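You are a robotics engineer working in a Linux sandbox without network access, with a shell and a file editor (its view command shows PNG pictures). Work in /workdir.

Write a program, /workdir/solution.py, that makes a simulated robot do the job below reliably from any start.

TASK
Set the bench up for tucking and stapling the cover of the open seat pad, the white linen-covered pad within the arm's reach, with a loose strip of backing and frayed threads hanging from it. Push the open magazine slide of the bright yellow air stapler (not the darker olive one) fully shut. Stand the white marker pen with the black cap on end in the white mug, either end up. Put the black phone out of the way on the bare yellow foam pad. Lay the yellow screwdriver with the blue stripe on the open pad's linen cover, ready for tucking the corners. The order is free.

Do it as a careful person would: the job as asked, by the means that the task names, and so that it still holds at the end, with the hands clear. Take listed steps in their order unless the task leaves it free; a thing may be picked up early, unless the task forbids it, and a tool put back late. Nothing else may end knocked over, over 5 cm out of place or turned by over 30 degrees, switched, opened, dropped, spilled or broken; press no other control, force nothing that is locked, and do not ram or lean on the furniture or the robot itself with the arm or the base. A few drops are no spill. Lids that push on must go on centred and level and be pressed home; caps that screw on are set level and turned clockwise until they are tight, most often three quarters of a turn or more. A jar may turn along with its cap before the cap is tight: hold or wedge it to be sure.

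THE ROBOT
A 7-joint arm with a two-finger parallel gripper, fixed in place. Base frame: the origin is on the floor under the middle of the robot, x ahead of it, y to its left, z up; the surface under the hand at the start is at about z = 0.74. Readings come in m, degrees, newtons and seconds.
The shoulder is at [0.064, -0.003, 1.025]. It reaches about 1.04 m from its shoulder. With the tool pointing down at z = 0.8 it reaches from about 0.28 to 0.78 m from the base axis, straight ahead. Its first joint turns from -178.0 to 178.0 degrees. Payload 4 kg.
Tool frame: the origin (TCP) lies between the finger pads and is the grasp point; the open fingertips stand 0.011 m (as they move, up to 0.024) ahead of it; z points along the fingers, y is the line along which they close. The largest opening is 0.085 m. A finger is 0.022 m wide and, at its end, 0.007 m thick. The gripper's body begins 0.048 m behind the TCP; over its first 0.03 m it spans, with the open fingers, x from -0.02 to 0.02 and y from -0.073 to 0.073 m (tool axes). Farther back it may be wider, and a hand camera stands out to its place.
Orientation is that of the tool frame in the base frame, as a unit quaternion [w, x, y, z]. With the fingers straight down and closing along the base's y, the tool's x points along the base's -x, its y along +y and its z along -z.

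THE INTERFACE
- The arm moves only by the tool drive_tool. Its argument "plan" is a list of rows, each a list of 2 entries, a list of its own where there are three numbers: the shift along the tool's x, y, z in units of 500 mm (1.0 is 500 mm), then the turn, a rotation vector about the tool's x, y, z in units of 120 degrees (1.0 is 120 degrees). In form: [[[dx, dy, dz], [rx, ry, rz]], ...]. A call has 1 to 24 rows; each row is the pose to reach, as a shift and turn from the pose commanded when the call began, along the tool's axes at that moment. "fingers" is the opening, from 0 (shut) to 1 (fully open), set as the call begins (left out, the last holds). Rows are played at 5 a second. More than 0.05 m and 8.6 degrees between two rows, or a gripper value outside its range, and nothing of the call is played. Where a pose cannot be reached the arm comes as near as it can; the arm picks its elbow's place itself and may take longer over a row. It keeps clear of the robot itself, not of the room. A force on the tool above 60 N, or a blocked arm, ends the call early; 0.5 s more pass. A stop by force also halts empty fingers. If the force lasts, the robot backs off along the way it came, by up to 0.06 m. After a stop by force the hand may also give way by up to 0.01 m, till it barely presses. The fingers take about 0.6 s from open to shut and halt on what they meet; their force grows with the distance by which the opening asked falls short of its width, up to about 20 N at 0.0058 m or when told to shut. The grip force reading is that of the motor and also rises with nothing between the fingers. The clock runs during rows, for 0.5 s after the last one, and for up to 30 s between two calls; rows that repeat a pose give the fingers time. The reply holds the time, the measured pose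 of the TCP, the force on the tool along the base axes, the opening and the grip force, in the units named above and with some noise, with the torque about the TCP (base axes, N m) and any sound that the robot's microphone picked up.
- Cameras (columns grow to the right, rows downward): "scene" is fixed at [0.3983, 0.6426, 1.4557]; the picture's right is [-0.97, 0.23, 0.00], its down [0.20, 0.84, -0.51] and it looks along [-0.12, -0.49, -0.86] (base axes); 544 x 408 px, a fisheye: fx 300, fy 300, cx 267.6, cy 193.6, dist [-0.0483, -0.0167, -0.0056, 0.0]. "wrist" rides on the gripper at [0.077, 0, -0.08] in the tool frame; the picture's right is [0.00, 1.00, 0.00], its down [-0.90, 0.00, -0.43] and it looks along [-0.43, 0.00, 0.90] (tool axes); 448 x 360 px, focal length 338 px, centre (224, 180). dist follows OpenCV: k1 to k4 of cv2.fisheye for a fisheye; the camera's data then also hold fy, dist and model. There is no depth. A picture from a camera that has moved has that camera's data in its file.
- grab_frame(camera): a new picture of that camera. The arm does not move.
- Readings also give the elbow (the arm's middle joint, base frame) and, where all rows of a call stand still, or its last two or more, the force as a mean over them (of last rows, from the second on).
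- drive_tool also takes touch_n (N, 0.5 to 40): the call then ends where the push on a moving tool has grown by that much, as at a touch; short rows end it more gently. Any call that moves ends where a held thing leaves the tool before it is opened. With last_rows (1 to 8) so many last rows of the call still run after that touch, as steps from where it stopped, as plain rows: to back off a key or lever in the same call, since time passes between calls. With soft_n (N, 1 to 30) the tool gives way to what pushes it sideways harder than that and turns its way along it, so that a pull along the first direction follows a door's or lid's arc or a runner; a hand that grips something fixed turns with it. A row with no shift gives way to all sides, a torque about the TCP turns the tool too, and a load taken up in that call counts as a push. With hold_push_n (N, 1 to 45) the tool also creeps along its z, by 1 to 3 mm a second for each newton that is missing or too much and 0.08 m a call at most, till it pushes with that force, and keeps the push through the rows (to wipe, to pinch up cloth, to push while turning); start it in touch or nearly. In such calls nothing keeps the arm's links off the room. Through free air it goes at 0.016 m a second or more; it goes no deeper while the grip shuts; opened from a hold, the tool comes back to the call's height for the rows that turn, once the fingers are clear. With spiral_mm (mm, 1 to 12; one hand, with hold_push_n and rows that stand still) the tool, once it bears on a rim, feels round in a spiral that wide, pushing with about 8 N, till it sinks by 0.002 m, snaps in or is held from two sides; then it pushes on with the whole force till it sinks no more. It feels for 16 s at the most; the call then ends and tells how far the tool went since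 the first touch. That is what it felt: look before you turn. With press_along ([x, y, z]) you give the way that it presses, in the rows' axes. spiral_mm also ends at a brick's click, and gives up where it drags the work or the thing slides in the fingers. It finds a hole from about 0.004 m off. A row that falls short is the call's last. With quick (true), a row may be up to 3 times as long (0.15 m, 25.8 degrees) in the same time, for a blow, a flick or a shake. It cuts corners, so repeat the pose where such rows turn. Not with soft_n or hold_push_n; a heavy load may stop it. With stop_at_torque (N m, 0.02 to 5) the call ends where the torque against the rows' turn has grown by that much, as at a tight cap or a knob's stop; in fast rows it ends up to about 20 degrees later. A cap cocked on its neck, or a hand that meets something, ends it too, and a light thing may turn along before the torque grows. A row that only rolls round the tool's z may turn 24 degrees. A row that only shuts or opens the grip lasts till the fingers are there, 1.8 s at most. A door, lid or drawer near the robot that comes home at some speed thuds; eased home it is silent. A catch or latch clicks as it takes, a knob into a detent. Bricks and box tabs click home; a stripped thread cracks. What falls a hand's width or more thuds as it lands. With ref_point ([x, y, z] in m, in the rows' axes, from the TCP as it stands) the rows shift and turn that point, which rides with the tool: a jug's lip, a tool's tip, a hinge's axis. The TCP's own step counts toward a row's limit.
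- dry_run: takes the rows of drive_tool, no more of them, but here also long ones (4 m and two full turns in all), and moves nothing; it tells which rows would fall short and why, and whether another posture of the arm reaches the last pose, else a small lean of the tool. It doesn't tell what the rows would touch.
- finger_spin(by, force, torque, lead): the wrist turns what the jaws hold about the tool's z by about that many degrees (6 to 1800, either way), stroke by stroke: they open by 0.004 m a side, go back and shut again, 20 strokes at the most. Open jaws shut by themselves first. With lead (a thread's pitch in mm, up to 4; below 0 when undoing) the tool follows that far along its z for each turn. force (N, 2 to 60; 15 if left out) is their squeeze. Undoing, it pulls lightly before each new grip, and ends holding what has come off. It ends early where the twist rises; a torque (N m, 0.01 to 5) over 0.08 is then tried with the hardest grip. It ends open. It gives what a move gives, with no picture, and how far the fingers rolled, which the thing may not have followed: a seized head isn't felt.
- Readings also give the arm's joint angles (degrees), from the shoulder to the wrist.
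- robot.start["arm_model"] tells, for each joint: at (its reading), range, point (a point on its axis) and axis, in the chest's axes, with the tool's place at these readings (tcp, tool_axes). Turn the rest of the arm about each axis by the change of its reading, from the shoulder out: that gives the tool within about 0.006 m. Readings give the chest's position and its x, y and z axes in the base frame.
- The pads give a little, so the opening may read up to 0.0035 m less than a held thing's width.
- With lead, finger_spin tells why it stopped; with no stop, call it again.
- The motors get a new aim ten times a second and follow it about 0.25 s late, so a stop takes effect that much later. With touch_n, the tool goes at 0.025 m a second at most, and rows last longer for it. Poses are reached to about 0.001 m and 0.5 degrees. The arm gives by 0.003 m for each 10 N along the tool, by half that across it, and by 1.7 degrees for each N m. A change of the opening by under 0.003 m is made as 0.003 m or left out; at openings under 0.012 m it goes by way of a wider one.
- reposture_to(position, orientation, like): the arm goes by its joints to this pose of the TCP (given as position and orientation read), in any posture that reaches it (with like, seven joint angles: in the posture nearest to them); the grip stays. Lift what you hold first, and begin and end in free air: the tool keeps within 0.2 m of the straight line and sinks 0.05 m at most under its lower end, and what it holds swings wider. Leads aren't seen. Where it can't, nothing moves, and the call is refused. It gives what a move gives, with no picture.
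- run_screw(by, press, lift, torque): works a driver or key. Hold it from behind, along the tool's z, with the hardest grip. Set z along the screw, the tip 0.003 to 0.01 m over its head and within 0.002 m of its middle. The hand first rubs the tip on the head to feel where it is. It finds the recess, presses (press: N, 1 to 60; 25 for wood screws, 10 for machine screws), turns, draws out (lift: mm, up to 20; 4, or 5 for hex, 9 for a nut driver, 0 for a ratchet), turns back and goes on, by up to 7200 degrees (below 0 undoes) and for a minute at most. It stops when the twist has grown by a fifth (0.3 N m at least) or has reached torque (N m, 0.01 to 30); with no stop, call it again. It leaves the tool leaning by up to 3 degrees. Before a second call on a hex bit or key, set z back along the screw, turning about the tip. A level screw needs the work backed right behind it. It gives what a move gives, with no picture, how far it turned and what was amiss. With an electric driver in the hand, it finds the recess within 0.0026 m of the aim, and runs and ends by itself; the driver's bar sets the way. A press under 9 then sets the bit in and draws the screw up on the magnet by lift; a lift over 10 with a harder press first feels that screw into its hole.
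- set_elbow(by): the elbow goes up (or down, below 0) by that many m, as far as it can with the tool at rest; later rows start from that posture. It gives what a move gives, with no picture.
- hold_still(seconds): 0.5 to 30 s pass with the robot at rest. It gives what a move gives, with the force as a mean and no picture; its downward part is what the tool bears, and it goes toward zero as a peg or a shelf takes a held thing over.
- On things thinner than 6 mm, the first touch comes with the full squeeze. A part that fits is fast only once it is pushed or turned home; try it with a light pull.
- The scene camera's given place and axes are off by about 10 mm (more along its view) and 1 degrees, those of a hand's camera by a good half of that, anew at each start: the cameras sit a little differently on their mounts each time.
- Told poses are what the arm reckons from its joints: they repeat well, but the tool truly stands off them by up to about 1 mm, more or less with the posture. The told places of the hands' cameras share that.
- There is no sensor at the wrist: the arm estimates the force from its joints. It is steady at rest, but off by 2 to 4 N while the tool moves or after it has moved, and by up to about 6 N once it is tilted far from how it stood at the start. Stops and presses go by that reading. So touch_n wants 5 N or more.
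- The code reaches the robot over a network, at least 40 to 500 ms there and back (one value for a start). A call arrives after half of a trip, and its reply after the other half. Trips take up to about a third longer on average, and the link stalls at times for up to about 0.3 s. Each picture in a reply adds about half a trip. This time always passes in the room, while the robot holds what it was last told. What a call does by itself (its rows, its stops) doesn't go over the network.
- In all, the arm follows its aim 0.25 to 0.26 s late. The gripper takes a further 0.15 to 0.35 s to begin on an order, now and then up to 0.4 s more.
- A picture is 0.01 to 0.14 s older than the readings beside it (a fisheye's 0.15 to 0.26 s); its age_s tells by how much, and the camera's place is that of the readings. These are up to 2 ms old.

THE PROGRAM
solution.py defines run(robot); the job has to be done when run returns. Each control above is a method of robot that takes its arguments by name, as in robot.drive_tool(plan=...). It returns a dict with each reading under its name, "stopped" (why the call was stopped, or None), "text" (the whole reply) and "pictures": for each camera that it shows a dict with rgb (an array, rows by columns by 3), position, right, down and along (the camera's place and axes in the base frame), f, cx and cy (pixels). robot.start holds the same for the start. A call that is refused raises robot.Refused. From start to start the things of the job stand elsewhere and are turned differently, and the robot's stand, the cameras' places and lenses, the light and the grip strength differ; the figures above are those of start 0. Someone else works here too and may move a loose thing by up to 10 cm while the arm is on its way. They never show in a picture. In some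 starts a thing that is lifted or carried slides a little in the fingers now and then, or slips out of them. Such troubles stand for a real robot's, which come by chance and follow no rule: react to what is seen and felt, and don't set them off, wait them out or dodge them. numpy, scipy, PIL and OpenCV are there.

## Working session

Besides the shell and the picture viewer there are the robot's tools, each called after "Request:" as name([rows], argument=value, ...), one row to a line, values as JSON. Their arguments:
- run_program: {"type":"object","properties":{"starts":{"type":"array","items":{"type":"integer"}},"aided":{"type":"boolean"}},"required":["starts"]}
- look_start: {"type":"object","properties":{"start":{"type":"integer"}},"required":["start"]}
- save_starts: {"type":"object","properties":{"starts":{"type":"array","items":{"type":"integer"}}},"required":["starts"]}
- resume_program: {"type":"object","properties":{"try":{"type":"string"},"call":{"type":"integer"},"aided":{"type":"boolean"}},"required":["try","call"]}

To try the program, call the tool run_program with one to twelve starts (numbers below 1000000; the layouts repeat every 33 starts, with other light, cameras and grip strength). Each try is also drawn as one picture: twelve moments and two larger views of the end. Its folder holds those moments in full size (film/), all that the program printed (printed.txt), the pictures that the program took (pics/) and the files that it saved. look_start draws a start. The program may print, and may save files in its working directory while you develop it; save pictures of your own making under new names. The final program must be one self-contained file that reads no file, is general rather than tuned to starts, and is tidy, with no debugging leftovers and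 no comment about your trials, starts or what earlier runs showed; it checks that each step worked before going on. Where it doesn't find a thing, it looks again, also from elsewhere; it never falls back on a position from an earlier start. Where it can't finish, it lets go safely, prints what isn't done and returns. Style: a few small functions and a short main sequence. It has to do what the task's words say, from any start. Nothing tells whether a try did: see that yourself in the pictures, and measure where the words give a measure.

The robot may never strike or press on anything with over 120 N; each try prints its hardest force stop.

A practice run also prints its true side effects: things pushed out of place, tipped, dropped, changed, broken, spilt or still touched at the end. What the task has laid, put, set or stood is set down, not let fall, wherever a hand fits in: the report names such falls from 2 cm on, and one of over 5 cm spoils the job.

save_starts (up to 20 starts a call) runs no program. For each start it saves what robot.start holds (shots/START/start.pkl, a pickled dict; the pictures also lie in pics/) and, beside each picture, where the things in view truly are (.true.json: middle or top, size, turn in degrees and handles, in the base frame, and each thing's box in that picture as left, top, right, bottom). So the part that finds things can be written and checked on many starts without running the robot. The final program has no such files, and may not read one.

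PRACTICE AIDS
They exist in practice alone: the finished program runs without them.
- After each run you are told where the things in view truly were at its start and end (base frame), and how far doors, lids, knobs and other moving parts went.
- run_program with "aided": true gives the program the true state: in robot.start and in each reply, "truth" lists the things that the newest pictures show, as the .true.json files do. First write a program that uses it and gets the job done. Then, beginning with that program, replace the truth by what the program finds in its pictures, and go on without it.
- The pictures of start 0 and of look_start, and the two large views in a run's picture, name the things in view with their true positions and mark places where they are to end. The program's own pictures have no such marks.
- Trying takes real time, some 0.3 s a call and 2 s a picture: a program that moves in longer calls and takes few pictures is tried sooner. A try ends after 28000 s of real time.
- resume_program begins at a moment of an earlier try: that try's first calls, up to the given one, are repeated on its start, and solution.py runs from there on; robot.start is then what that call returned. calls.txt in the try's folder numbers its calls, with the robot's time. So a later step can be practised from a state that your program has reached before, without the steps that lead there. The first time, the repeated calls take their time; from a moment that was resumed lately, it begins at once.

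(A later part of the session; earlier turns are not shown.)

```bash
cd /workdir; sed -n 1,520p solution.py
```

```text
"""Sets the upholstery bench up: shuts the stapler's magazine, lays the screwdriver on the
linen pad, puts the phone on the foam pad and stands the marker in the mug.

Lengths are in metres and angles in radians, in the robot's base frame.
"""
import itertools
from collections import namedtuple
from contextlib import suppress
from functools import lru_cache, partial

import cv2
import numpy as np
from scipy import ndimage
from scipy.optimize import least_squares, minimize
from scipy.spatial.transform import Rotation

BENCH_Z = 0.74
PAD_Z = 0.796
TRAVEL_Z = 0.96
FULL_OPENING = 0.085
STAND_OFF = 0.11
UP = np.array([0.0, 0.0, 1.0])
rad = np.radians

GOALS = {"screwdriver": "linen", "phone": "foam", "marker": "mug"}
PADS = ("foam", "linen")

# Outlines in each thing's own frame (u along it, v to its left), as rounded blocks:
# (u, v, half length, half width, corner radius, height).
SHAPES = {
    "stapler": [(0.076, 0.030, 0.033, 0.051, 0.008, 0.044), (-0.014, 0.020, 0.070, 0.020, 0.010, 0.042),
                (0.003, -0.053, 0.098, 0.013, 0.002, 0.034), (0.087, -0.050, 0.014, 0.033, 0.002, 0.036),
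                (-0.067, -0.020, 0.013, 0.025, 0.002, 0.034), (-0.160, 0.018, 0.080, 0.013, 0.010, 0.036)],
    "slide": [(0.045, -0.008, 0.045, 0.004, 0.001, 0.032), (0.002, 0.004, 0.008, 0.016, 0.001, 0.032)],
    "screwdriver": [(-0.070, 0.0, 0.062, 0.015, 0.008, 0.030), (0.062, 0.0, 0.070, 0.004, 0.002, 0.019)],
    "phone": [(0.0, 0.0, 0.076, 0.040, 0.012, 0.010)],
    "marker": [(0.0, 0.0, 0.0675, 0.009, 0.003, 0.018)],
    "mug": [(0.0, 0.0, 0.039, 0.039, 0.039, 0.095), (0.055, 0.0, 0.022, 0.008, 0.006, 0.088)],
    "standing marker": [(0.0, 0.0, 0.05, 0.05, 0.05, 0.142)],
    "foam": [(0.0, 0.0, 0.226, 0.226, 0.050, 0.056)],
    "linen": [(0.0, 0.0, 0.226, 0.226, 0.040, 0.058)],
}
MUG_HEIGHT, MUG_FLOOR = 0.095, 0.007
MARKER_HALF = 0.0675
SLIDE_SHUT_U, SLIDE_V, SLIDE_HEIGHT, SLIDE_TRAVEL = -0.102, -0.054, 0.022, 0.11

# How each loose thing is gripped: its width there, the opening for the approach, the
# fingertips' height over the bench, and the places along it that may be taken.
Grip = namedtuple("Grip", "width opening tip_height places")
GRIPS = {
    "screwdriver": Grip(0.030, 0.048, 0.004, (-0.052, -0.066, -0.082, -0.098)),
    "phone": Grip(0.080, FULL_OPENING, 0.001, (0.0, -0.008, 0.008)),
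    "marker": Grip(0.018, 0.038, 0.0015, (-0.043, 0.043)),
}


# ---------------------------------------------------------------- geometry

def turn(axis, angle):
    return cv2.Rodrigues(np.asarray(axis, float) * angle)[0]


def rotvec(matrix):
    return Rotation.from_matrix(matrix).as_rotvec()


def heading(angle):
    return np.array([np.cos(angle), np.sin(angle), 0.0])


def wrap(angle):
    return (angle + np.pi) % (2 * np.pi) - np.pi


def tool_axes(azimuth, tilt=0.0, lean=0.0):
    """Fingers down, tilted towards the azimuth, with the camera on that side; lean tips them sideways."""
    return turn(UP, azimuth) @ turn((1, 0, 0), lean) @ turn((0, 1, 0), -tilt) @ np.diag([1.0, -1.0, -1.0])


class Pose(namedtuple("Pose", "p R")):
    """Place and axes of the tool."""

    def shifted(self, by):
        return Pose(self.p + by, self.R)

    def backed(self, distance):
        return self.shifted(-distance * self.R[:, 2])

    def to_base(self, points):
        return points @ self.R.T + self.p

    def to_tool(self, points):
        return (points - self.p) @ self.R

    def carrying(self, local):
        """A pose given in this one's frame, in the base frame."""
        return Pose(self.to_base(local.p), self.R @ local.R)

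    def seen_from(self, frame):
        return Pose(frame.to_tool(self.p), frame.R.T @ self.R)

    def gap(self, other):
        return np.linalg.norm(other.p - self.p), np.linalg.norm(rotvec(self.R.T @ other.R))

    def steps_to(self, other, step, twist=rad(7)):
        distance, angle = self.gap(other)
        count = max(1, int(np.ceil(max(distance / step, angle / twist))))
        spin = rotvec(self.R.T @ other.R)
        return [Pose(self.p + (other.p - self.p) * k, self.R @ turn(spin, k))
                for k in np.arange(1, count + 1) / count]


class Spot(namedtuple("Spot", "x y yaw z pitch roll", defaults=(BENCH_Z, 0.0, 0.0))):
    """Where a thing lies: the middle of its underside, its heading and, if it leans, its tilt."""

    @property
    def pose(self):
        return Pose(np.array([self.x, self.y, self.z]), turn(UP, self.yaw) @ turn((self.roll, self.pitch, 0), 1))

    def at(self, u=0.0, v=0.0, height=0.0):
        return self.pose.to_base(np.stack(np.broadcast_arrays(u, v, height), axis=-1))

    def own(self, points):
        local = self.pose.to_tool(points)
        return local[..., 0], local[..., 1]

    def nudged(self, u=0.0, v=0.0, yaw=0.0, z=0.0, pitch=0.0, roll=0.0):
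        x, y, _ = u * heading(self.yaw) + v * heading(self.yaw + np.pi / 2)
        return Spot(*np.add(self, (x, y, yaw, z, pitch, roll)))

    def distance(self, other):
        return np.hypot(self.x - other.x, self.y - other.y)


ORIGIN = Spot(0.0, 0.0, 0.0, 0.0)


def block_distance(u, v, block):
    """Signed distance from a rounded block's outline, seen from above."""
    bu, bv, half_u, half_v, radius = block[:5]
    du, dv = np.abs(u - bu) - half_u + radius, np.abs(v - bv) - half_v + radius
    return np.hypot(np.maximum(du, 0), np.maximum(dv, 0)) + np.minimum(np.maximum(du, dv), 0) - radius


def clearance(points, things, skip=()):
    """Least distance from the points to the things on the bench; negative inside them."""
    least = 1.0
    for name, spot in things.items():
        if name not in skip:
            u, v = spot.own(points)
            for block in SHAPES[name]:
                side, above = block_distance(u, v, block), points[:, 2] - spot.z - block[5]
                outside = np.hypot(np.maximum(side, 0), np.maximum(above, 0))
                least = min(least, (outside + np.minimum(np.maximum(side, above), 0)).min())
    return least


def skyline(points, things, margin):
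    """The height of the highest thing within a margin of each point, seen from above."""
    top = np.full(len(points), BENCH_Z)
    for name, spot in things.items():
        u, v = spot.own(points)
        for block in SHAPES[name]:
            top = np.where(block_distance(u, v, block) < margin, np.maximum(top, spot.z + block[5]), top)
    return top


def pad_under(spot, things, margin=0.0):
    """The name of the pad under a spot's middle or within a margin of it, or None."""
    for pad in PADS:
        if pad in things and block_distance(*things[pad].own(spot.at()), SHAPES[pad][0]) < margin:
            return pad
    return None


def supporting_pad(spot, things):
    """The name of the pad that a thing lies or leans on, or None."""
    return pad_under(spot, things, 0.08) if spot.z > BENCH_Z + 0.005 else None


def slide_spot(stapler, gap):
    """Where the end of the magazine slide is when it stands open by the gap."""
    return Spot(*stapler.at(SLIDE_SHUT_U - gap, SLIDE_V)[:2], stapler.yaw)


def box_points(low, high, step):
    grid = np.meshgrid(*(np.linspace(a, b, int(np.ceil((b - a) / step)) + 1) for a, b in zip(low, high)))
    return np.stack(grid, -1).reshape(-1, 3)


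def thing_points(name, spot, step=0.03):
    """Points that fill a thing's underside and top."""
    local = np.vstack([box_points((u - a, v - b, 0), (u + a, v + b, h), step) for u, v, a, b, _, h in SHAPES[name]])
    return spot.at(*local.T)


def fingertip(opening):
    """How far the fingertips stand ahead of the TCP; they move on an arc."""
    return np.sqrt(0.0568 ** 2 - (opening / 2 - 0.0054) ** 2) - 0.032


def finger_boxes(opening, margin=0.0):
    """Points that fill the tip, the middle and the knuckle of each finger."""
    half, tip = opening / 2, fingertip(opening)
    boxes = [((-0.011, half, tip - 0.018), (0.011, half + 0.007, tip), 0.008),
             ((-0.011, half, tip - 0.038), (0.011, half + 0.013, tip - 0.022), 0.012),
             ((-0.019, half, -0.078), (0.019, half + 0.030, tip - 0.044), 0.015)]
    return [box_points(np.subtract(low, margin), np.add(high, margin), step) * (1, side, 1)
            for low, high, step in boxes for side in (1, -1)]


def finger_points(opening):
    return np.vstack(finger_boxes(opening))


def body_points():
    ring = np.array([heading(a) for a in np.linspace(0, 2 * np.pi, 12, endpoint=False)])
    barrel = [ring * (0.038 if z > -0.22 else 0.048) + z * UP for z in np.arange(-0.078, -0.36, -0.025)]
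    return np.vstack(barrel + [box_points((-0.02, -0.04, -0.078), (0.02, 0.04, -0.048), 0.02),
                               box_points((-0.058, -0.018, -0.11), (-0.035, 0.018, -0.068), 0.02),
                               box_points((0.058, -0.015, -0.105), (0.098, 0.015, -0.068), 0.02),
                               box_points((0.04, -0.047, -0.16), (0.078, 0.047, -0.118), 0.025)])


BODY = body_points()
CAMERA_PLACE, CAMERA_TILT = np.array([0.077, 0.0, -0.08]), rad(25.5)
CAMERA_AXES = turn((0, 1, 0), -CAMERA_TILT) @ turn(UP, np.pi / 2)


def hand_points(opening):
    return np.vstack([finger_points(opening), BODY])


# ---------------------------------------------------------------- the arm

def measured_pose(reading):
    w, x, y, z = reading["orientation"]
    return Pose(np.array(reading["position"], float), Rotation.from_quat([x, y, z, w]).as_matrix())


class Kinematics:
    """The arm's model, for choosing poses and postures before moving."""

    def __init__(self, start):
        model, chest = start["arm_model"], np.array(start["chest axes"])
        self.rest = rad(model["at"])
        self.rest_pose = Pose(model["tcp"] @ chest + start["chest position"], (model["tool_axes"] @ chest).T)
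        self.low, self.high = (rad(model["range"]) + rad([5, -5])).T
        self.points = np.array(model["point"]) @ chest + start["chest position"]
        self.axes = np.array(model["axis"]) @ chest
        self.axes /= np.linalg.norm(self.axes, axis=1, keepdims=True)
        self.shoulder = np.array([*self.points[0, :2], self.points[1, 2]])
        chain = [self.points[1], self.points[3], self.points[5], self.rest_pose.p]
        self.upper, self.fore, self.hand = np.linalg.norm(np.diff(chain, axis=0), axis=1)

    def forward(self, joints):
        R, shift, points, axes = np.eye(3), np.zeros(3), [], []
        for point, axis, angle in zip(self.points, self.axes, joints - self.rest):
            points.append(R @ point + shift)
            axes.append(R @ axis)
            step = turn(axis, angle)
            shift, R = shift + R @ (point - step @ point), R @ step
        return Pose(R @ self.rest_pose.p + shift, R @ self.rest_pose.R), np.array(points), np.array(axes)

    def stretch(self, p, R):
        """Distance from the shoulder to the wrist, as a share of the straight arm."""
        return np.linalg.norm(p - self.hand * R[:, 2] - self.shoulder, axis=-1) / (self.upper + self.fore)

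    def strain(self, p, R):
        """0 at a comfortable reach, 1 at the limit."""
        stretch = self.stretch(p, R)
        return np.maximum(np.maximum(stretch - 0.92, 0) / 0.068, np.maximum(0.48 - stretch, 0) / 0.11)

    def lifted(self, pose, joints, height=TRAVEL_Z):
        """The pose and posture with the arm swung up at the shoulder until the hand is above a height."""
        start, hand = self.forward(joints)[0], hand_points(FULL_OPENING)
        for swing in rad(np.arange(0, 60, 1.0)):
            posture = joints - swing * np.eye(7)[1]
            now = self.forward(posture)[0]
            raised = Pose(pose.p + now.p - start.p, now.R @ start.R.T @ pose.R)
            if raised.to_base(hand)[:, 2].min() > height:
                break
        return raised, posture

    def solve(self, pose, joints):
        for _ in range(30):
            now, points, axes = self.forward(joints)
            error = np.r_[pose.p - now.p, 0.3 * rotvec(pose.R @ now.R.T)]
            if np.linalg.norm(error) < 1e-3:
                return joints
            jacobian = np.r_[np.cross(axes, now.p - points).T, 0.3 * axes.T]
            step = jacobian.T @ np.linalg.solve(jacobian @ jacobian.T + 1e-4 * np.eye(6), error)
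            joints = np.clip(joints + step * min(1, 0.3 / np.abs(step).max()), self.low, self.high)
        return None

    def postures(self, pose):
        """Elbow-up postures that reach the pose, the least twisted first."""
        if self.strain(*pose) > 1:
            return []
        wrist = pose.backed(self.hand).p - self.shoulder
        a, b, c = self.upper, self.fore, np.linalg.norm(wrist)
        pitch = np.arccos(wrist[2] / c) - np.arccos((a * a + c * c - b * b) / (2 * a * c))
        bend = np.arccos((c * c - a * a - b * b) / (2 * a * b))
        joints = np.array([np.arctan2(wrist[1], wrist[0]), pitch, 0, bend, 0, 0, 0])
        straight, _, axes = self.forward(joints)
        frame = np.c_[np.cross(axes[5], axes[4]), axes[5], axes[4]]
        first, middle, last = Rotation.from_matrix(frame.T @ pose.R @ straight.R.T @ frame).as_euler("ZYZ")
        last *= np.sign(axes[4] @ axes[6])
        seeds = [(first, middle, last), (wrap(first + np.pi), -middle, wrap(last + np.pi))]
        found = [self.solve(pose, np.clip(np.r_[joints[:4], seed], self.low, self.high)) for seed in seeds]
        return sorted((q for q in found if q is not None and abs(q[2]) < rad(45)), key=self.twist)

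    @staticmethod
    def twist(joints):
        return np.sum((joints[[2, 4, 6]] / rad([90, 150, 170])) ** 2)

    def follow(self, joints, poses):
        """The posture after moving through the poses, or None where a joint would run out."""
        for pose in poses:
            before = joints
            joints = self.solve(pose, joints) if self.strain(*pose) <= 1 else None
            if joints is None or abs(joints[2]) > rad(70) or np.abs(joints - before).max() > rad(60):
                return None
        return joints


class Trouble(Exception):
    """A step did not go as planned; the job is taken up again from a new look."""


class Arm:
    """Motions of the arm and gripper, keeping track of the commanded pose."""

    def __init__(self, robot):
        self.robot, self.reading = robot, robot.start
        self.model = Kinematics(robot.start)
        self.pose = measured_pose(robot.start)
        self.holding = False

    @property
    def opening(self):
        return self.reading["gripper_width"]

    @property
    def joints(self):
        return rad(self.reading["joint angles"])

    def call(self, control, **arguments):
        """Calls one of the robot's controls; a refusal counts as trouble."""
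        try:
            return control(**arguments)
        except self.robot.Refused as refusal:
            raise Trouble(f"the robot refused a step: {refusal}") from refusal

    def heard_click(self):
        return "click" in str(self.reading.get("heard"))

    def rows(self, poses):
        """The poses as shifts and turns from the present one; the turns run on past half a circle."""
        rows, last = [], np.zeros(3)
        for p, R in poses:
            short = rotvec(self.pose.R.T @ R)
            long = short * (1 - 2 * np.pi / max(np.linalg.norm(short), 1e-9))
            last = long if np.linalg.norm(short - last) > 1.3 * np.pi else short
            rows.append([(self.pose.to_tool(p) / 0.5).tolist(), (last / rad(120)).tolist()])
        return rows

    def note(self, reading, aim):
        """Takes in a reply and tells whether the tool got to its aim."""
        self.reading = reading
        distance, angle = aim.gap(measured_pose(reading))
        arrived = not reading["stopped"] and distance < 0.005 and angle < rad(2.5)
        self.pose = aim if arrived else measured_pose(reading)
        if self.holding and (self.opening < 0.004 or "left the tool" in (reading["stopped"] or "")):
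            self.holding = False
            raise Trouble("the thing slipped out of the fingers")
        return arrived

    def drive(self, poses, **options):
        for first in range(0, len(poses), 20):
            part = poses[first:first + 20]
            if not self.note(self.call(self.robot.drive_tool, plan=self.rows(part), **options), part[-1]):
                return False
        return True

    def line(self, pose, step=0.03, **options):
        return self.drive(self.pose.steps_to(pose, step), **options)

    def go(self, pose, step=0.03):
        if not self.line(pose, step):
            raise Trouble("the arm was stopped on its way")

    def can_follow(self, poses):
        stride = int(np.ceil(len(poses) / 23))
        reply = self.call(self.robot.dry_run, plan=self.rows(poses[::-stride][::-1]))
        return not reply.get("would fall short")

    def set_opening(self, opening):
        self.drive([self.pose] * 5, fingers=float(np.clip(opening / FULL_OPENING, 0, 1)))

    def reposture(self, pose, joints, splits=3):
        """Goes to a pose by the joints; a way that the robot refuses is tried in halves, then straight."""
        x, y, z, w = Rotation.from_matrix(pose.R).as_quat().tolist()
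        try:
            reply = self.call(self.robot.reposture_to, position=pose.p.tolist(), orientation=[w, x, y, z],
                              like=np.degrees(joints).tolist())
        except Trouble:
            if np.abs(joints - self.joints).max() < rad(50) and self.can_follow(self.pose.steps_to(pose, 0.03)):
                return self.go(pose)
            if not splits:
                raise
            halfway = (self.joints + joints) / 2
            self.reposture(*self.model.lifted(self.model.forward(halfway)[0], halfway), splits - 1)
            return self.reposture(pose, joints, splits - 1)
        if not self.note(reply, pose) and self.pose.gap(pose)[0] > 0.02:
            raise Trouble("the arm was stopped on its way")

    def rise(self, height=TRAVEL_Z):
        above = self.model.lifted(self.pose, self.joints, height)[0]
        if above.gap(self.pose)[0] > 0.015:
            self.line(above)

    def travel(self, pose, joints, height=TRAVEL_Z):
        """Takes the hand to a pose by way of travelling height; empty fingers open on the way."""
        if self.pose.gap(pose)[0] > 0.02 or np.abs(joints - self.joints).max() > rad(40):
            self.rise(height)
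            if not self.holding and self.opening < FULL_OPENING - 0.002:
                self.set_opening(FULL_OPENING)
            self.reposture(*self.model.lifted(pose, joints, height))
        if self.pose.gap(pose)[0] > 0.001 or self.pose.gap(pose)[1] > rad(0.5):
            self.go(pose)

    def visit(self, poses):
        """Takes the hand to the first of the poses that it can get to."""
        for pose in poses:
            for joints in self.model.postures(pose)[:1]:
                with suppress(Trouble):
                    self.travel(pose, joints)
                    return True
        return False

    def lower_until_touch(self, depth):
        """Lowers the tool until it meets something; a touch counts once it is felt twice at one height."""
        bottom, felt = self.pose.shifted(-depth * UP), None
        for _ in range(5):
            if self.line(bottom, 0.004, touch_n=6):
                return False
            height = self.pose.p[2]
            if felt is not None and abs(height - felt) < 0.002:
                return True
            felt = height
            self.line(Pose(np.r_[bottom.p[:2], height + 0.006], bottom.R), 0.004)
        return not self.line(bottom, 0.004, touch_n=8)


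# ---------------------------------------------------------------- seeing

# What the things look like, as coloured rounded blocks that are painted in this order.
Part = namedtuple("Part", "colour u v half_u half_v radius low high round", defaults=(False,))
LOOKS = {
    "stapler": [Part("yellow", -0.0115, 0.0175, 0.0665, 0.0185, 0.008, 0.005, 0.039, True),
                Part("neutral", -0.118, 0.017, 0.031, 0.009, 0.002, 0.013, 0.031, True),
                Part("neutral", 0.090, -0.061, 0.008, 0.020, 0.001, 0.018, 0.030),
                Part("neutral", -0.0675, -0.031, 0.010, 0.012, 0.001, 0.022, 0.030),
                Part("light", -0.004, -0.0505, 0.086, 0.008, 0.001, 0.033, 0.034),
                Part("yellow", 0.080, 0.022, 0.030, 0.043, 0.008, 0.014, 0.030),
                Part("bright", 0.0, 0.019, 0.070, 0.008, 0.004, 0.037, 0.038),
                Part("bright", 0.083, 0.022, 0.014, 0.036, 0.004, 0.040, 0.041)],
    "mug": [Part("neutral", 0.0, 0.0, 0.039, 0.039, 0.039, 0.0, 0.095),
            Part("neutral", 0.056, 0.0, 0.020, 0.006, 0.003, 0.045, 0.075),
            Part("white", 0.0, 0.0, 0.039, 0.039, 0.039, 0.094, 0.095),
            Part("neutral", 0.0, 0.0, 0.034, 0.034, 0.034, 0.094, 0.095)],
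    "phone": [Part("grey", 0.0, 0.0, 0.076, 0.040, 0.012, 0.002, 0.009)],
    "marker": [Part("white", -0.020, 0.0, 0.0395, 0.0084, 0.001, 0.0, 0.0168, True),
               Part("black", 0.0435, 0.0, 0.024, 0.009, 0.001, 0.0, 0.018, True),
               Part("black", -0.0635, 0.0, 0.004, 0.008, 0.001, 0.0, 0.0168, True)],
    "screwdriver": [Part("yellow", -0.088, 0.0, 0.044, 0.0145, 0.005, 0.0, 0.029, True),
                    Part("yellow", -0.031, 0.0, 0.014, 0.011, 0.003, 0.004, 0.026, True),
                    Part("neutral", 0.060, 0.0, 0.070, 0.003, 0.001, 0.010, 0.016, True),
                    Part("blue", -0.088, 0.0, 0.034, 0.007, 0.003, 0.028, 0.029)],
    "foam": [Part("foam", 0.0, 0.0, 0.226, 0.226, 0.050, 0.020, 0.045)],
    "linen": [Part("white", 0.0, 0.0, 0.226, 0.226, 0.040, 0.020, 0.045)],
}
SYMMETRY = {"phone": 2, "foam": 4, "linen": 4}
FLAT, SIDEWAYS, LEANING = ("u", "v", "yaw"), ("v", "yaw"), ("u", "v", "yaw", "z", "pitch", "roll")
Match = namedtuple("Match", "quality seen spot")


def ramp(values, zero, one):
    return np.clip((values - zero) / (one - zero), 0, 1)


def bench_colour(rgb, colour):
    """The colour of the blue-grey bench, drawn from the pixels of about the last estimate's hue."""
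    pixels = rgb[::3, ::3].reshape(-1, 3) + 4.0
    hues = np.log(pixels[:, [0, 2]] / pixels[:, 1:2])
    for _ in range(3):
        bench = (np.abs(hues - np.log(colour[[0, 2]] / colour[1])) < (0.08, 0.05)).all(axis=1) & (pixels[:, 1] > 50)
        if bench.mean() > 0.08:
            colour = np.median(pixels[bench], axis=0)
    return colour


def colour_maps(rgb, bench):
    """How much each pixel belongs to each colour class, judged against the bench's colour."""
    tone = np.log((cv2.GaussianBlur(rgb.astype(np.float32), (0, 0), 0.8) + 4) / np.float32(bench))
    light, red, blue = tone[..., 1], tone[..., 0] - tone[..., 1], tone[..., 2] - tone[..., 1]
    neutral = ramp(blue, -0.03, -0.10) * ramp(blue, -0.34, -0.27) * ramp(red, 0.21, 0.14)
    yellow = ramp(blue, -0.45, -0.70) * ramp(red, 0.0, 0.08) * ramp(red, 0.55, 0.45)
    stripe = ramp(blue, 0.10, 0.35)
    maps = {"bench": ramp(blue, -0.10, -0.04) * (1 - stripe), "neutral": neutral,
            "white": neutral * ramp(light, 0.05, 0.35), "light": neutral * ramp(light, -0.5, -0.1),
            "grey": neutral * ramp(light, 0.5, 0.3), "black": neutral * ramp(light, -0.1, -0.5),
            "bright": yellow * ramp(light, 0.05, 0.3), "yellow": np.maximum(yellow, stripe),
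            "blue": np.maximum(stripe, 0.25 * yellow),
            "foam": ramp(blue, -0.27, -0.34) * ramp(blue, -0.75, -0.6) * ramp(light, -0.2, 0.1)}
    return {colour: cv2.GaussianBlur(share, (0, 0), 0.8) for colour, share in maps.items()}


def part_points(part):
```

```bash
cd /workdir; sed -n 520,960p solution.py
```

```text
def part_points(part):
    """Points in the thing's own frame whose convex hull is the part."""
    angles = (np.arange(24) + 0.5) * np.pi / 12
    u = np.sign(np.cos(angles)) * (part.half_u - part.radius) + part.radius * np.cos(angles)
    v = np.sign(np.sin(angles)) * (part.half_v - part.radius) + part.radius * np.sin(angles)
    around = np.linspace(0, np.pi, 7)
    levels = zip((1 + np.cos(around)) / 2, np.sin(around)) if part.round else ((0, 1), (1, 1))
    return np.vstack([np.c_[part.u + u, part.v + v * width, np.full(24, part.low + (part.high - part.low) * up)]
                      for up, width in levels])


PART_POINTS = {name: [part_points(part) for part in parts] for name, parts in LOOKS.items()}


class View:
    """A picture from the hand's camera, with its colour classes and the camera's corrected pose."""

    def __init__(self, picture, hand, opening, bench, mount):
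        self.rgb, self.focal = picture["rgb"], picture["f"]
        self.centre = np.array([picture["cx"], picture["cy"]]) - 0.5
        axes = np.array([picture["right"], picture["down"], picture["along"]], float).T
        self.told = Pose(np.array(picture["position"], float), axes)
        self.remount(mount)
        self.maps = colour_maps(self.rgb, bench)
        self.free = np.ones(self.rgb.shape[:2], np.uint8)
        for corners in finger_boxes(opening, 0.005):
            self.fill(self.free, self.project(hand.to_base(corners)), 0)

    def remount(self, mount):
        self.camera = Pose(self.told.to_base(mount[:3]), self.told.R @ turn(mount[3:], 1))

    def project(self, points):
        local = self.camera.to_tool(points)
        return self.centre + self.focal * local[..., :2] / np.maximum(local[..., 2:], 0.01)

    def on_plane(self, pixels, height):
        rays = np.c_[(pixels - self.centre) / self.focal, np.ones(len(pixels))] @ self.camera.R.T
        return self.camera.p + rays * (height - self.camera.p[2]) / rays[:, 2:]

    def sample(self, image, points):
        """The image's values where a grid of points appears, and 0 outside it."""
        return cv2.remap(image, self.project(points).astype(np.float32), None, cv2.INTER_LINEAR)

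    @staticmethod
    def fill(image, pixels, value):
        cv2.fillConvexPoly(image, cv2.convexHull(np.rint(16 * pixels).astype(np.int32)), value, shift=4)

    def unexplained(self, things):
        """The pixels that are covered neither by the fingers nor by these things."""
        free = self.free.copy()
        for name, spot in things.items():
            for points in PART_POINTS.get(name, ()):
                self.fill(free, self.project(spot.pose.to_base(points)), 0)
        return cv2.erode(free, np.ones((3, 3), np.uint8))

    def shares_seen(self, name, spot, free):
        """How much of each part lies in the free part of the picture."""
        free = np.float32(free)
        return np.array([self.sample(free, spot.pose.to_base(points)[None]).mean() for points in PART_POINTS[name]])

    def compare(self, name, spot, free, ring_colours=()):
        """For each part, and each colour sought in a ring round them: the pixels seen and their colour's sum."""
        pose, parts = spot.pose, LOOKS[name]
        outlines = [self.project(pose.to_base(points)) for points in PART_POINTS[name]]
        wanted = [(index + 1, part.colour) for index, part in enumerate(parts)] + [(255, c) for c in ring_colours]
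        result, pixels = np.zeros((len(wanted), 2)), np.vstack(outlines)
        reach = np.clip(0.006 * self.focal / np.linalg.norm(pose.p - self.camera.p), 3, 12) + 2
        low = np.maximum(pixels.min(axis=0) - reach, 0).astype(int)
        high = np.minimum(pixels.max(axis=0) + reach, free.shape[::-1]).astype(int)
        if (high <= low).any():
            return result
        window = np.s_[low[1]:high[1], low[0]:high[0]]
        labels = np.zeros(free[window].shape, np.uint8)
        for index, outline in enumerate(outlines):
            self.fill(labels, outline - low, index + 1)
        if ring_colours:
            distance = cv2.distanceTransform(np.uint8(labels == 0), cv2.DIST_L2, 3)
            labels[(distance > 2) & (distance < reach)] = 255
        for row, (label, colour) in zip(result, wanted):
            mask = free[window] & (labels == label)
            row[:] = cv2.countNonZero(mask) * np.array([1, cv2.mean(self.maps[colour][window], mask)[0]])
        return result


class Search:
    """Looks for one thing in some views, leaving out what other things cover."""

    def __init__(self, name, views, things):
        others = {other: spot for other, spot in things.items() if other not in (name,) + PADS}
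        self.name, self.things = name, things
        self.views = [(view, view.unexplained(others)) for view in views]

    def narrowed(self, spot):
        """The same search in the one view that shows the spot best."""
        def merit(view, free):
            return view.shares_seen(self.name, spot, free).mean() - np.linalg.norm(view.camera.p - spot.at()) / 2
        return Search(self.name, [max(self.views, key=lambda pair: merit(*pair))[0]], self.things)

    def judge(self, spot):
        """How well the parts show their colours and stand out from the ground, and how much of them is seen."""
        parts, pad = LOOKS[self.name], supporting_pad(spot, self.things)
        ring = (parts[0].colour, "bench") + ((LOOKS[pad][0].colour,) if pad else ())
        count, total = sum(view.compare(self.name, spot, free, ring) for view, free in self.views).T
        seen = np.max([view.shares_seen(self.name, spot, free) for view, free in self.views], axis=0)
        shares, (spill, *ground) = np.split(total / np.maximum(count, 1), [len(parts)])
        inside = np.exp(np.average(np.log(0.1 + 0.9 * shares), weights=np.sqrt(count[:len(parts)]) + 1e-6))
        around = (1 - spill) * (1 if self.name in PADS else 0.4 + 0.6 * min(sum(ground), 1))
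        return Match(inside * around, min(seen[0], seen.mean()), spot)

    def overlap(self, spot):
        """Grows as the parts cover their colours and the thing's main colour keeps out of the ring round them."""
        if not BENCH_Z - 0.01 < spot.z < PAD_Z + 0.02 or np.hypot(spot.pitch, spot.roll) > rad(50):
            return -1e9
        own = LOOKS[self.name][0].colour
        count, total = sum(view.compare(self.name, spot, free, (own,)) for view, free in self.views).T
        return (total - 0.5 * count)[:-1].sum() - 0.7 * total[-1]

    def fit(self, spot, freedoms=FLAT, steps=(0.006, 0.002)):
        """Moves the thing, in the ways left free, until its parts cover their colours best."""
        lever = max(abs(part.u) + part.half_u for part in LOOKS[self.name])
        scales = np.array([1 if freedom in ("u", "v", "z") else 1 / lever for freedom in freedoms])
        simplex = np.vstack([np.zeros(len(freedoms)), np.eye(len(freedoms))])
        for step in steps:
            def moved(change, start=spot):
                return start.nudged(**dict(zip(freedoms, change * scales)))
            best = minimize(lambda change: -self.overlap(moved(change)), simplex[0], method="Nelder-Mead",
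                            options=dict(initial_simplex=step * simplex, xatol=step / 12, fatol=np.inf))
            spot = moved(best.x)
            if self.name == "mug" and step == steps[0]:
                spot = max((spot._replace(yaw=yaw) for yaw in rad(np.arange(0, 360, 10))), key=self.overlap)
        return self.judge(spot)

    def top_views(self, grid):
        """For each part, the share of its colour over the grid as seen from above."""
        layers = []
        for part in LOOKS[self.name]:
            points = grid + (part.low + part.high) / 2 * UP
            total = sum(view.sample(view.maps[part.colour] * free, points) for view, free in self.views)
            seen = sum(view.sample(np.float32(free), points) for view, free in self.views)
            layers.append((total + 0.25 * np.maximum(1 - seen, 0)) / np.maximum(seen, 1))
        return layers

    def guesses(self, area, radius, count):
        """The places within a radius of the area's middle where a flat template fits best."""
        parts = LOOKS[self.name]
        size = max(np.hypot(abs(part.u) + part.half_u, abs(part.v) + part.half_v) for part in parts)
        cell = max(0.004, size / 30)
        steps, near = (np.arange(-int(r / cell), int(r / cell) + 1) * cell for r in (radius + size, size + 3 * cell))
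        grid = Spot(area.x, area.y, 0.0, area.z).at(*np.meshgrid(steps, steps))
        layers, best, yaws = self.top_views(grid), np.full(grid.shape[:2], -1.0), np.zeros(grid.shape[:2])
        for yaw in rad(np.arange(0, 360 // SYMMETRY.get(self.name, 1), 10)):
            u, v = Spot(0, 0, yaw).own(Spot(0, 0, 0).at(*np.meshgrid(near, near)))
            distances = np.array([block_distance(u, v, part[1:6]) for part in parts])
            masks = np.float32(ramp(distances, cell / 2, -cell / 2))
            masks[:-1] *= np.cumprod(1 - masks[:0:-1], axis=0)[::-1]
            weights = np.sqrt(masks.sum(axis=(1, 2)) + 1e-6)
            kernels = masks / weights[:, None, None] / weights.sum()
            ring = np.abs(distances.min(axis=0) - 2 * cell) < cell
            kernels[0] -= 0.7 * ring / ring.sum()
            score = sum(cv2.filter2D(layer, -1, kernel, borderType=cv2.BORDER_CONSTANT)
                        for layer, kernel in zip(layers, kernels))
            yaws[score > best], best = yaw, np.maximum(best, score)
        best[np.hypot(*np.meshgrid(steps, steps)) > radius] = -1
        peaks = np.argwhere((best == ndimage.maximum_filter(best, 11)) & (best > 0.25))
        peaks = sorted(peaks, key=lambda peak: -best[tuple(peak)])[:count]
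        return [Spot(*grid[i, j, :2], yaws[i, j], area.z) for i, j in peaks]


def candidates(name, views, things, area, radius):
    """Fits of the thing within a radius of the area's middle, on the bench or on a pad, the best first."""
    search = Search(name, views, things)
    guesses = search.guesses(Spot(area.x, area.y, 0.0), radius, 6)
    if name in PADS:
        return sorted((search.fit(guess) for guess in guesses), reverse=True)
    guesses = [guess for guess in guesses if not pad_under(guess, things)]
    for pad in PADS:
        if name in GOALS and pad in things and things[pad].distance(area) < radius + 0.3:
            on_top = search.guesses(things[pad]._replace(z=PAD_Z), 0.3, 2)
            guesses += [guess for guess in on_top if pad_under(guess, things)]
    return sorted((search.narrowed(guess).fit(guess) for guess in guesses), reverse=True)


def leaning_fit(name, views, things):
    """The best fit of a thing that may lean on something; it is taken to lie flat if that fits as well."""
    search, seen = Search(name, views, things), things[name]
    freedoms = LEANING if name == "phone" else LEANING[:-1]
    seeds = [Spot(seen.x, seen.y, seen.yaw + flip, BENCH_Z + height, pitch, roll)
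             for flip in rad([0, 180] if name == "marker" else [0]) for height in (0.015, 0.04)
             for pitch in rad([-12, 12]) for roll in rad([-12, 12] if "roll" in freedoms else [0])]
    rough = max((search.fit(seed, freedoms, (0.012, 0.006)).spot for seed in seeds + [seen]), key=search.overlap)
    leaning = search.fit(rough, freedoms, (0.008, 0.004, 0.002))
    flat = search.fit(Spot(*leaning.spot[:3], PAD_Z if pad_under(leaning.spot, things, -0.06) else BENCH_Z))
    return flat if flat.quality > 0.9 * leaning.quality and leaning.spot.z < flat.spot.z + 0.006 else leaning


def slide_gap(view, stapler):
    """How far the magazine slide stands open: where the bench first shows in the line of its bar."""
    gaps = np.arange(-0.008, SLIDE_TRAVEL, 0.0005)
    line = stapler.at(SLIDE_SHUT_U - gaps[:, None], SLIDE_V + np.linspace(-0.016, -0.004, 9), 0.028)
    bench = view.sample(view.maps["bench"], line).min(axis=1)
    clear = np.lib.stride_tricks.sliding_window_view(bench, 24).min(axis=1) > 0.6
    return gaps[clear.argmax()] if clear.any() else SLIDE_TRAVEL


def mug_has_gone(view, mug):
    """Whether a view from beside the mug shows that it has left its spot; one that misses its mouth cannot tell."""
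    sight = view.camera.p - mug.at(height=MUG_HEIGHT)
    if sight[2] < 0.2 * np.linalg.norm(sight) or view.shares_seen("mug", mug, view.free)[-1] < 0.5:
        return False
    count, total = view.compare("mug", mug, view.free)[[0, -1]].sum(axis=0)
    return total < 0.85 * count or Search("mug", [view], {}).fit(mug).spot.distance(mug) > 0.011


def marker_stands(views, mug):
    """Whether slanting views agree on a place well above the mug's rim where the marker's black end shows."""
    grid, darkest = np.meshgrid(*[np.linspace(-0.055, 0.055, 45)] * 2), 0.0
    for height in (0.126, 0.136):
        black = [view.sample(view.maps["black"] * view.free, mug.at(*grid, height)) for view in views]
        darkest = max(darkest, cv2.blur(np.min(black, axis=0), (4, 4)).max())
    return darkest > 0.7


def fit_mount(name, views, spots, things, mount):
    """The camera's offset from its told pose that makes its sightings of one thing agree, and the misfit left."""
    for _ in range(3):
        spots = [Search(name, [view], things).fit(spot).spot for view, spot in zip(views, spots)]
        pixels = [view.project(spot.at((0.0, 0.03), 0, 0.005)) for view, spot in zip(views, spots)]

        def sightings(offset):
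            for view, pair in zip(views, pixels):
                view.remount(offset)
                middle, ahead = view.on_plane(pair, spots[0].z + 0.005)
                yield Spot(*middle[:2], np.arctan2(*(ahead - middle)[1::-1]), spots[0].z)

        def misfit(offset):
            table = np.array(list(sightings(offset)))[:, :3]
            table[:, 2] = wrap(2 * (table[:, 2] - table[0, 2])) / 2
            return np.r_[((table - table.mean(axis=0)) / (0.0007, 0.0007, rad(0.35))).ravel(),
                         offset / (0.005, 0.005, 0.008, 0.012, 0.012, 0.012)]

        mount = least_squares(misfit, mount, x_scale=0.01).x
        spots = list(sightings(mount))
    return mount, np.abs(misfit(mount)[:-6]).max()


# ---------------------------------------------------------------- planning

Grasp = namedtuple("Grasp", "cost place flip tilt lean")
Plan = namedtuple("Plan", "grasp joints")


@lru_cache(maxsize=None)
def own_grasp_pose(name, place, flip, tilt, lean):
    """The tool's pose in the thing's frame, the pads centred on the place and the tips just over its underside."""
    grip, height = GRIPS[name], SHAPES[name][0][5]
    R = tool_axes(flip * np.pi, tilt, lean)
    rise = np.cross(R[:, 1], heading(flip * np.pi))
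    tips = np.vstack([finger_points(grip.width), finger_points(grip.opening)]) @ R.T
    p = np.array([place, 0.0, height / 2])
    p = p + rise * (grip.tip_height - p[2] - tips[:, 2].min()) / rise[2]
    tip = fingertip(grip.width)
    pad = box_points((-0.011, 0, tip - 0.037), (0.011, 0, tip), 0.002) @ R.T + p
    touching = pad[pad[:, 2] < max(0.8 * height, pad[:, 2].min() + 0.002)]
    return Pose(p + (place - touching[:, 0].mean()) * heading(0), R)


def grasp_pose(name, spot, grasp):
    return spot.pose.carrying(own_grasp_pose(name, *grasp[1:]))


def grasp_options(name):
    """All ways to take a thing, each with a cost that grows with its awkwardness."""
    places = GRIPS[name].places
    tilts = {"phone": range(0, 55, 5), "marker": range(-20, 55, 10), "screwdriver": range(-30, 55, 10)}[name]
    leans = (0,) if name == "phone" else (0, -7, 7, -14, 14, -21, 21)
    for place, flip, tilt, lean in itertools.product(places, (0, 1), tilts, leans):
        cost = abs(lean) / 7 + (0.5 + abs(tilt) / 20 if tilt < 0 else 0)
        if name == "marker":
            towards_free_end = (place < 0) != bool(flip)
            cost += abs((tilt if towards_free_end else -tilt) - 35) / 25 + (0 if towards_free_end else 2)
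        else:
            cost += abs(place - places[0]) / 0.02 + abs(tilt) / 40
        yield Grasp(cost, place, flip, rad(tilt), rad(lean))


def grasp_room(name, pose, things):
    """How far the hand stays from the other things on its way in and out; the fingers may touch the thing's pad."""
    fingers = finger_points(GRIPS[name].opening)
    if pose.to_base(BODY)[:, 2].min() < BENCH_Z + 0.012 or pose.to_base(fingers)[:, 2].min() < BENCH_Z - 0.001:
        return -1.0
    way = [pose.backed(d) for d in (0, 0.015, 0.04, 0.075, STAND_OFF)] + [pose.shifted(0.03 * UP)]
    tips = [step.to_base(fingers) for step in way] + [pose.backed(STAND_OFF).to_base(finger_points(FULL_OPENING))]
    return min(clearance(np.vstack(tips), things, (name, supporting_pad(things[name], things))),
               clearance(np.vstack([step.to_base(BODY) for step in way]), things, (name,)))


def free_grasps(model, name, things):
    """The grasps that are within reach and clear of other things, the best first."""
    found = []
    for grasp in grasp_options(name):
        pose = grasp_pose(name, things[name], grasp)
        strain = max(model.strain(*step) for step in (pose, pose.backed(STAND_OFF), pose.shifted(0.05 * UP)))
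        room = grasp_room(name, pose, things) if strain < 1 else -1
        if room > 0.002:
            found.append(grasp._replace(cost=grasp.cost + 1.5 * strain ** 2 + 3 * max(0, 1 - room / 0.012) ** 2))
    return sorted(found)


def laying_poses(model, name, held, pad_name, things):
    """Poses that lay the held thing flat and well inside a pad, with their costs."""
    pad, block = things[pad_name], SHAPES[pad_name][0]
    middles = pad.at(*box_points((-0.18, -0.18, block[5]), (0.18, 0.18, block[5]), 0.012).T)
    for yaw in rad(np.arange(-180, 180, 10)):
        turned = ORIGIN._replace(yaw=yaw)
        p, R = turned.pose.carrying(held).shifted(middles)
        margin = -block_distance(*pad.own(middles[:, None] + thing_points(name, turned)), block).max(axis=1)
        strain = np.maximum(model.strain(p, R), model.strain(p + 0.06 * UP, R))
        cost = 4 * np.maximum(0, 1 - margin / 0.10) ** 2 + strain ** 2 - margin
        cost[(margin < 0.03) | (strain > 1)] = np.inf
        best = cost.argmin()
        if np.isfinite(cost[best]):
            yield cost[best], Pose(p[best], R)


def standing_poses(model, held, mug):
    """Poses that stand the held marker's free end on the middle of the mug's floor, with their costs."""
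    end = -np.sign(held.p[0])
    from_foot = held.shifted(-np.array([end * MARKER_HALF, 0.0, 0.009]))
    for yaw in rad(np.arange(-180, 180, 10)):
        goal = Spot(mug.x, mug.y, yaw, mug.z + MUG_FLOOR, end * np.pi / 2).pose.carrying(from_foot)
        strain = max(model.strain(*goal), model.strain(*goal.shifted((MUG_HEIGHT + 0.02) * UP)))
        if strain < 1:
            yield 2 * strain ** 2, goal


def over_goal(name, goal):
    return goal.shifted((0.018 + (MUG_HEIGHT - MUG_FLOOR if name == "marker" else 0)) * UP)


def peering_pose(pose, mug):
    """The pose leaned about the mug's mouth, as far as the marker in it allows, until the camera sees into it."""
    mouth = mug.at(height=MUG_HEIGHT)
    sight = pose.to_base(CAMERA_PLACE) - mouth
    lean = np.clip(rad(20) - np.arcsin(sight[2] / np.linalg.norm(sight)), 0, rad(25))
    R = turn(np.cross(sight, UP) / np.hypot(*sight[:2]), lean)
    return Pose(mouth + R @ (pose.p - mouth), R @ pose.R)


def deliveries(model, name, held, things, joints):
    """Ways to put a thing in its place, held being the tool's pose in its frame: (cost, pose, posture over it)."""
    if name == "marker":
        goals = standing_poses(model, held, things["mug"])
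    else:
        goals = laying_poses(model, name, held, GOALS[name], things)
    hand, found = hand_points(GRIPS[name].opening), []
    skip = (name,) if name == "marker" else (name, GOALS[name])
    for cost, goal in sorted(goals, key=lambda option: option[0]):
        if found and cost > min(option[0] for option in found):
            break
        points = np.vstack([goal.backed(d).to_base(hand) for d in (0, 0.04, 0.08)])
        if clearance(points, things, skip) > 0.003 and points[:, 2].min() > BENCH_Z + 0.015:
            over = over_goal(name, goal)
            for end in model.postures(over):
                if model.follow(end, over.steps_to(goal, 0.04)) is not None:
                    found.append((cost + 0.5 * model.twist(end) + 0.15 * np.abs(end - joints).sum(), goal, end))
    return sorted(found, key=lambda option: option[0])


def plan_move(model, name, things):
    """The best grasp from which the thing can be brought to its goal, or None."""
    best, best_cost = None, np.inf
    for grasp in free_grasps(model, name, things)[:40]:
        if grasp.cost >= best_cost - 0.7:
            break
        pose = grasp_pose(name, things[name], grasp)
        ready = pose.backed(STAND_OFF)
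        for joints in model.postures(ready):
            down = model.follow(joints, ready.steps_to(pose, 0.03) + [pose.shifted(0.04 * UP)])
            options = [] if down is None else deliveries(model, name, grasp_pose(name, ORIGIN, grasp), things, down)
            if options and grasp.cost + 0.5 * model.twist(down) + options[0][0] < best_cost:
                best, best_cost = Plan(grasp, joints), grasp.cost + 0.5 * model.twist(down) + options[0][0]
    return best


def roomy_spots(model, name, things, view):
    """Spots on the bare bench, the nearest first, to which a thing can be slid so that it can be gripped."""
    spot, others = things[name], {other: place for other, place in things.items() if other != name}
    points = thing_points(name, spot, 0.01)
    least = min(clearance(points, others), 0.008) - 0.002
    for size, angle in itertools.product((0.03, 0.05, 0.08), rad(np.arange(0, 360, 30))):
        shift = size * heading(angle)
        moved = spot._replace(x=spot.x + shift[0], y=spot.y + shift[1])
        ground = thing_points(name, moved, 0.01)
        ground = ground[(ground[:, 2] < BENCH_Z + 0.001) & (skyline(ground, {name: spot}, 0.006) <= BENCH_Z)]
        if (min(clearance(points + k * shift, others) for k in (0.3, 0.6, 1)) > least
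                and clearance(points + shift, others) > 0.012
                and view.sample(view.maps["bench"], ground[None]).mean() > 0.75
                and plan_move(model, name, {**others, name: moved})):
            yield moved


def plan_drag(model, name, things, moved):
    """The pose with the fingertips on top of a thing and the posture from which to slide it to a spot, or None."""
    spot, hand = things[name], hand_points(GRIPS[name].width / 2)
    top, options = spot.at(SHAPES[name][0][0], 0, SHAPES[name][0][5]), []
    for tilt, yaw in itertools.product(rad([0, 15, -15, 30]), spot.yaw + rad([0, 180, 90, 270])):
        R = tool_axes(yaw, tilt)
        tips = finger_points(GRIPS[name].width / 2) @ R.T
        pose = Pose(top - tips[tips[:, 2] < tips[:, 2].min() + 0.001].mean(axis=0), R)
        ready = pose.shifted(0.06 * UP)
        way = ready.steps_to(pose, 0.02) + pose.steps_to(pose.shifted(moved.at() - spot.at()), 0.02)
        room = clearance(np.vstack([step.to_base(hand) for step in way]), things, (name,))
        if room > 0.004:
            options += [(min(room, 0.015), pose, joints) for joints in model.postures(ready)
                        if model.follow(joints, way) is not None]
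    return max(options, key=lambda option: option[0])[1:] if options else None


def way_out(points, things):
    """The small sideways shift after which the points can be lifted without brushing anything."""
    shifts = [size * heading(angle) for size in (0, 0.007, 0.014, 0.022) for angle in rad(np.arange(0, 360, 30))]
    return max(shifts, key=lambda shift: min(clearance(points + shift, things), 0.008) - 0.15 * np.linalg.norm(shift))


def carry_route(model, start, joints, end, end_joints, load, things, floor):
    """Poses along the joints' shortest way between two poses, as low as the floor and the things allow."""
    errors = [pose.p - model.forward(q)[0].p for pose, q in ((start, joints), (end, end_joints))]
    poses, heights = [], []
    for k in np.linspace(0, 1, int(np.abs(end_joints - joints).sum() / rad(5)) + 3):
        pose = model.forward(joints + (end_joints - joints) * k)[0].shifted(errors[0] * (1 - k) + errors[1] * k)
        points = pose.to_base(load)
        poses.append(pose)
        heights.append(pose.p[2] + (np.maximum(skyline(points, things, 0.03) + 0.018, floor) - points[:, 2]).max())
    heights = ndimage.uniform_filter1d(ndimage.maximum_filter1d(heights, 5), 3)
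    corners = [start] + [Pose(np.r_[p[:2], z], R) for (p, R), z in zip(poses, heights)] + [end]
    return [step for a, b in zip(corners, corners[1:]) for step in a.steps_to(b, 0.03)]


def look_poses(model, target, distance, things, roll=0, slant=0, aim=(0.0, 0.0)):
    """Poses from which the camera sees the target at the aim in its picture, those nearest the wish first."""
    outward, options = np.arctan2(*(target - model.shoulder)[1::-1]), []
```

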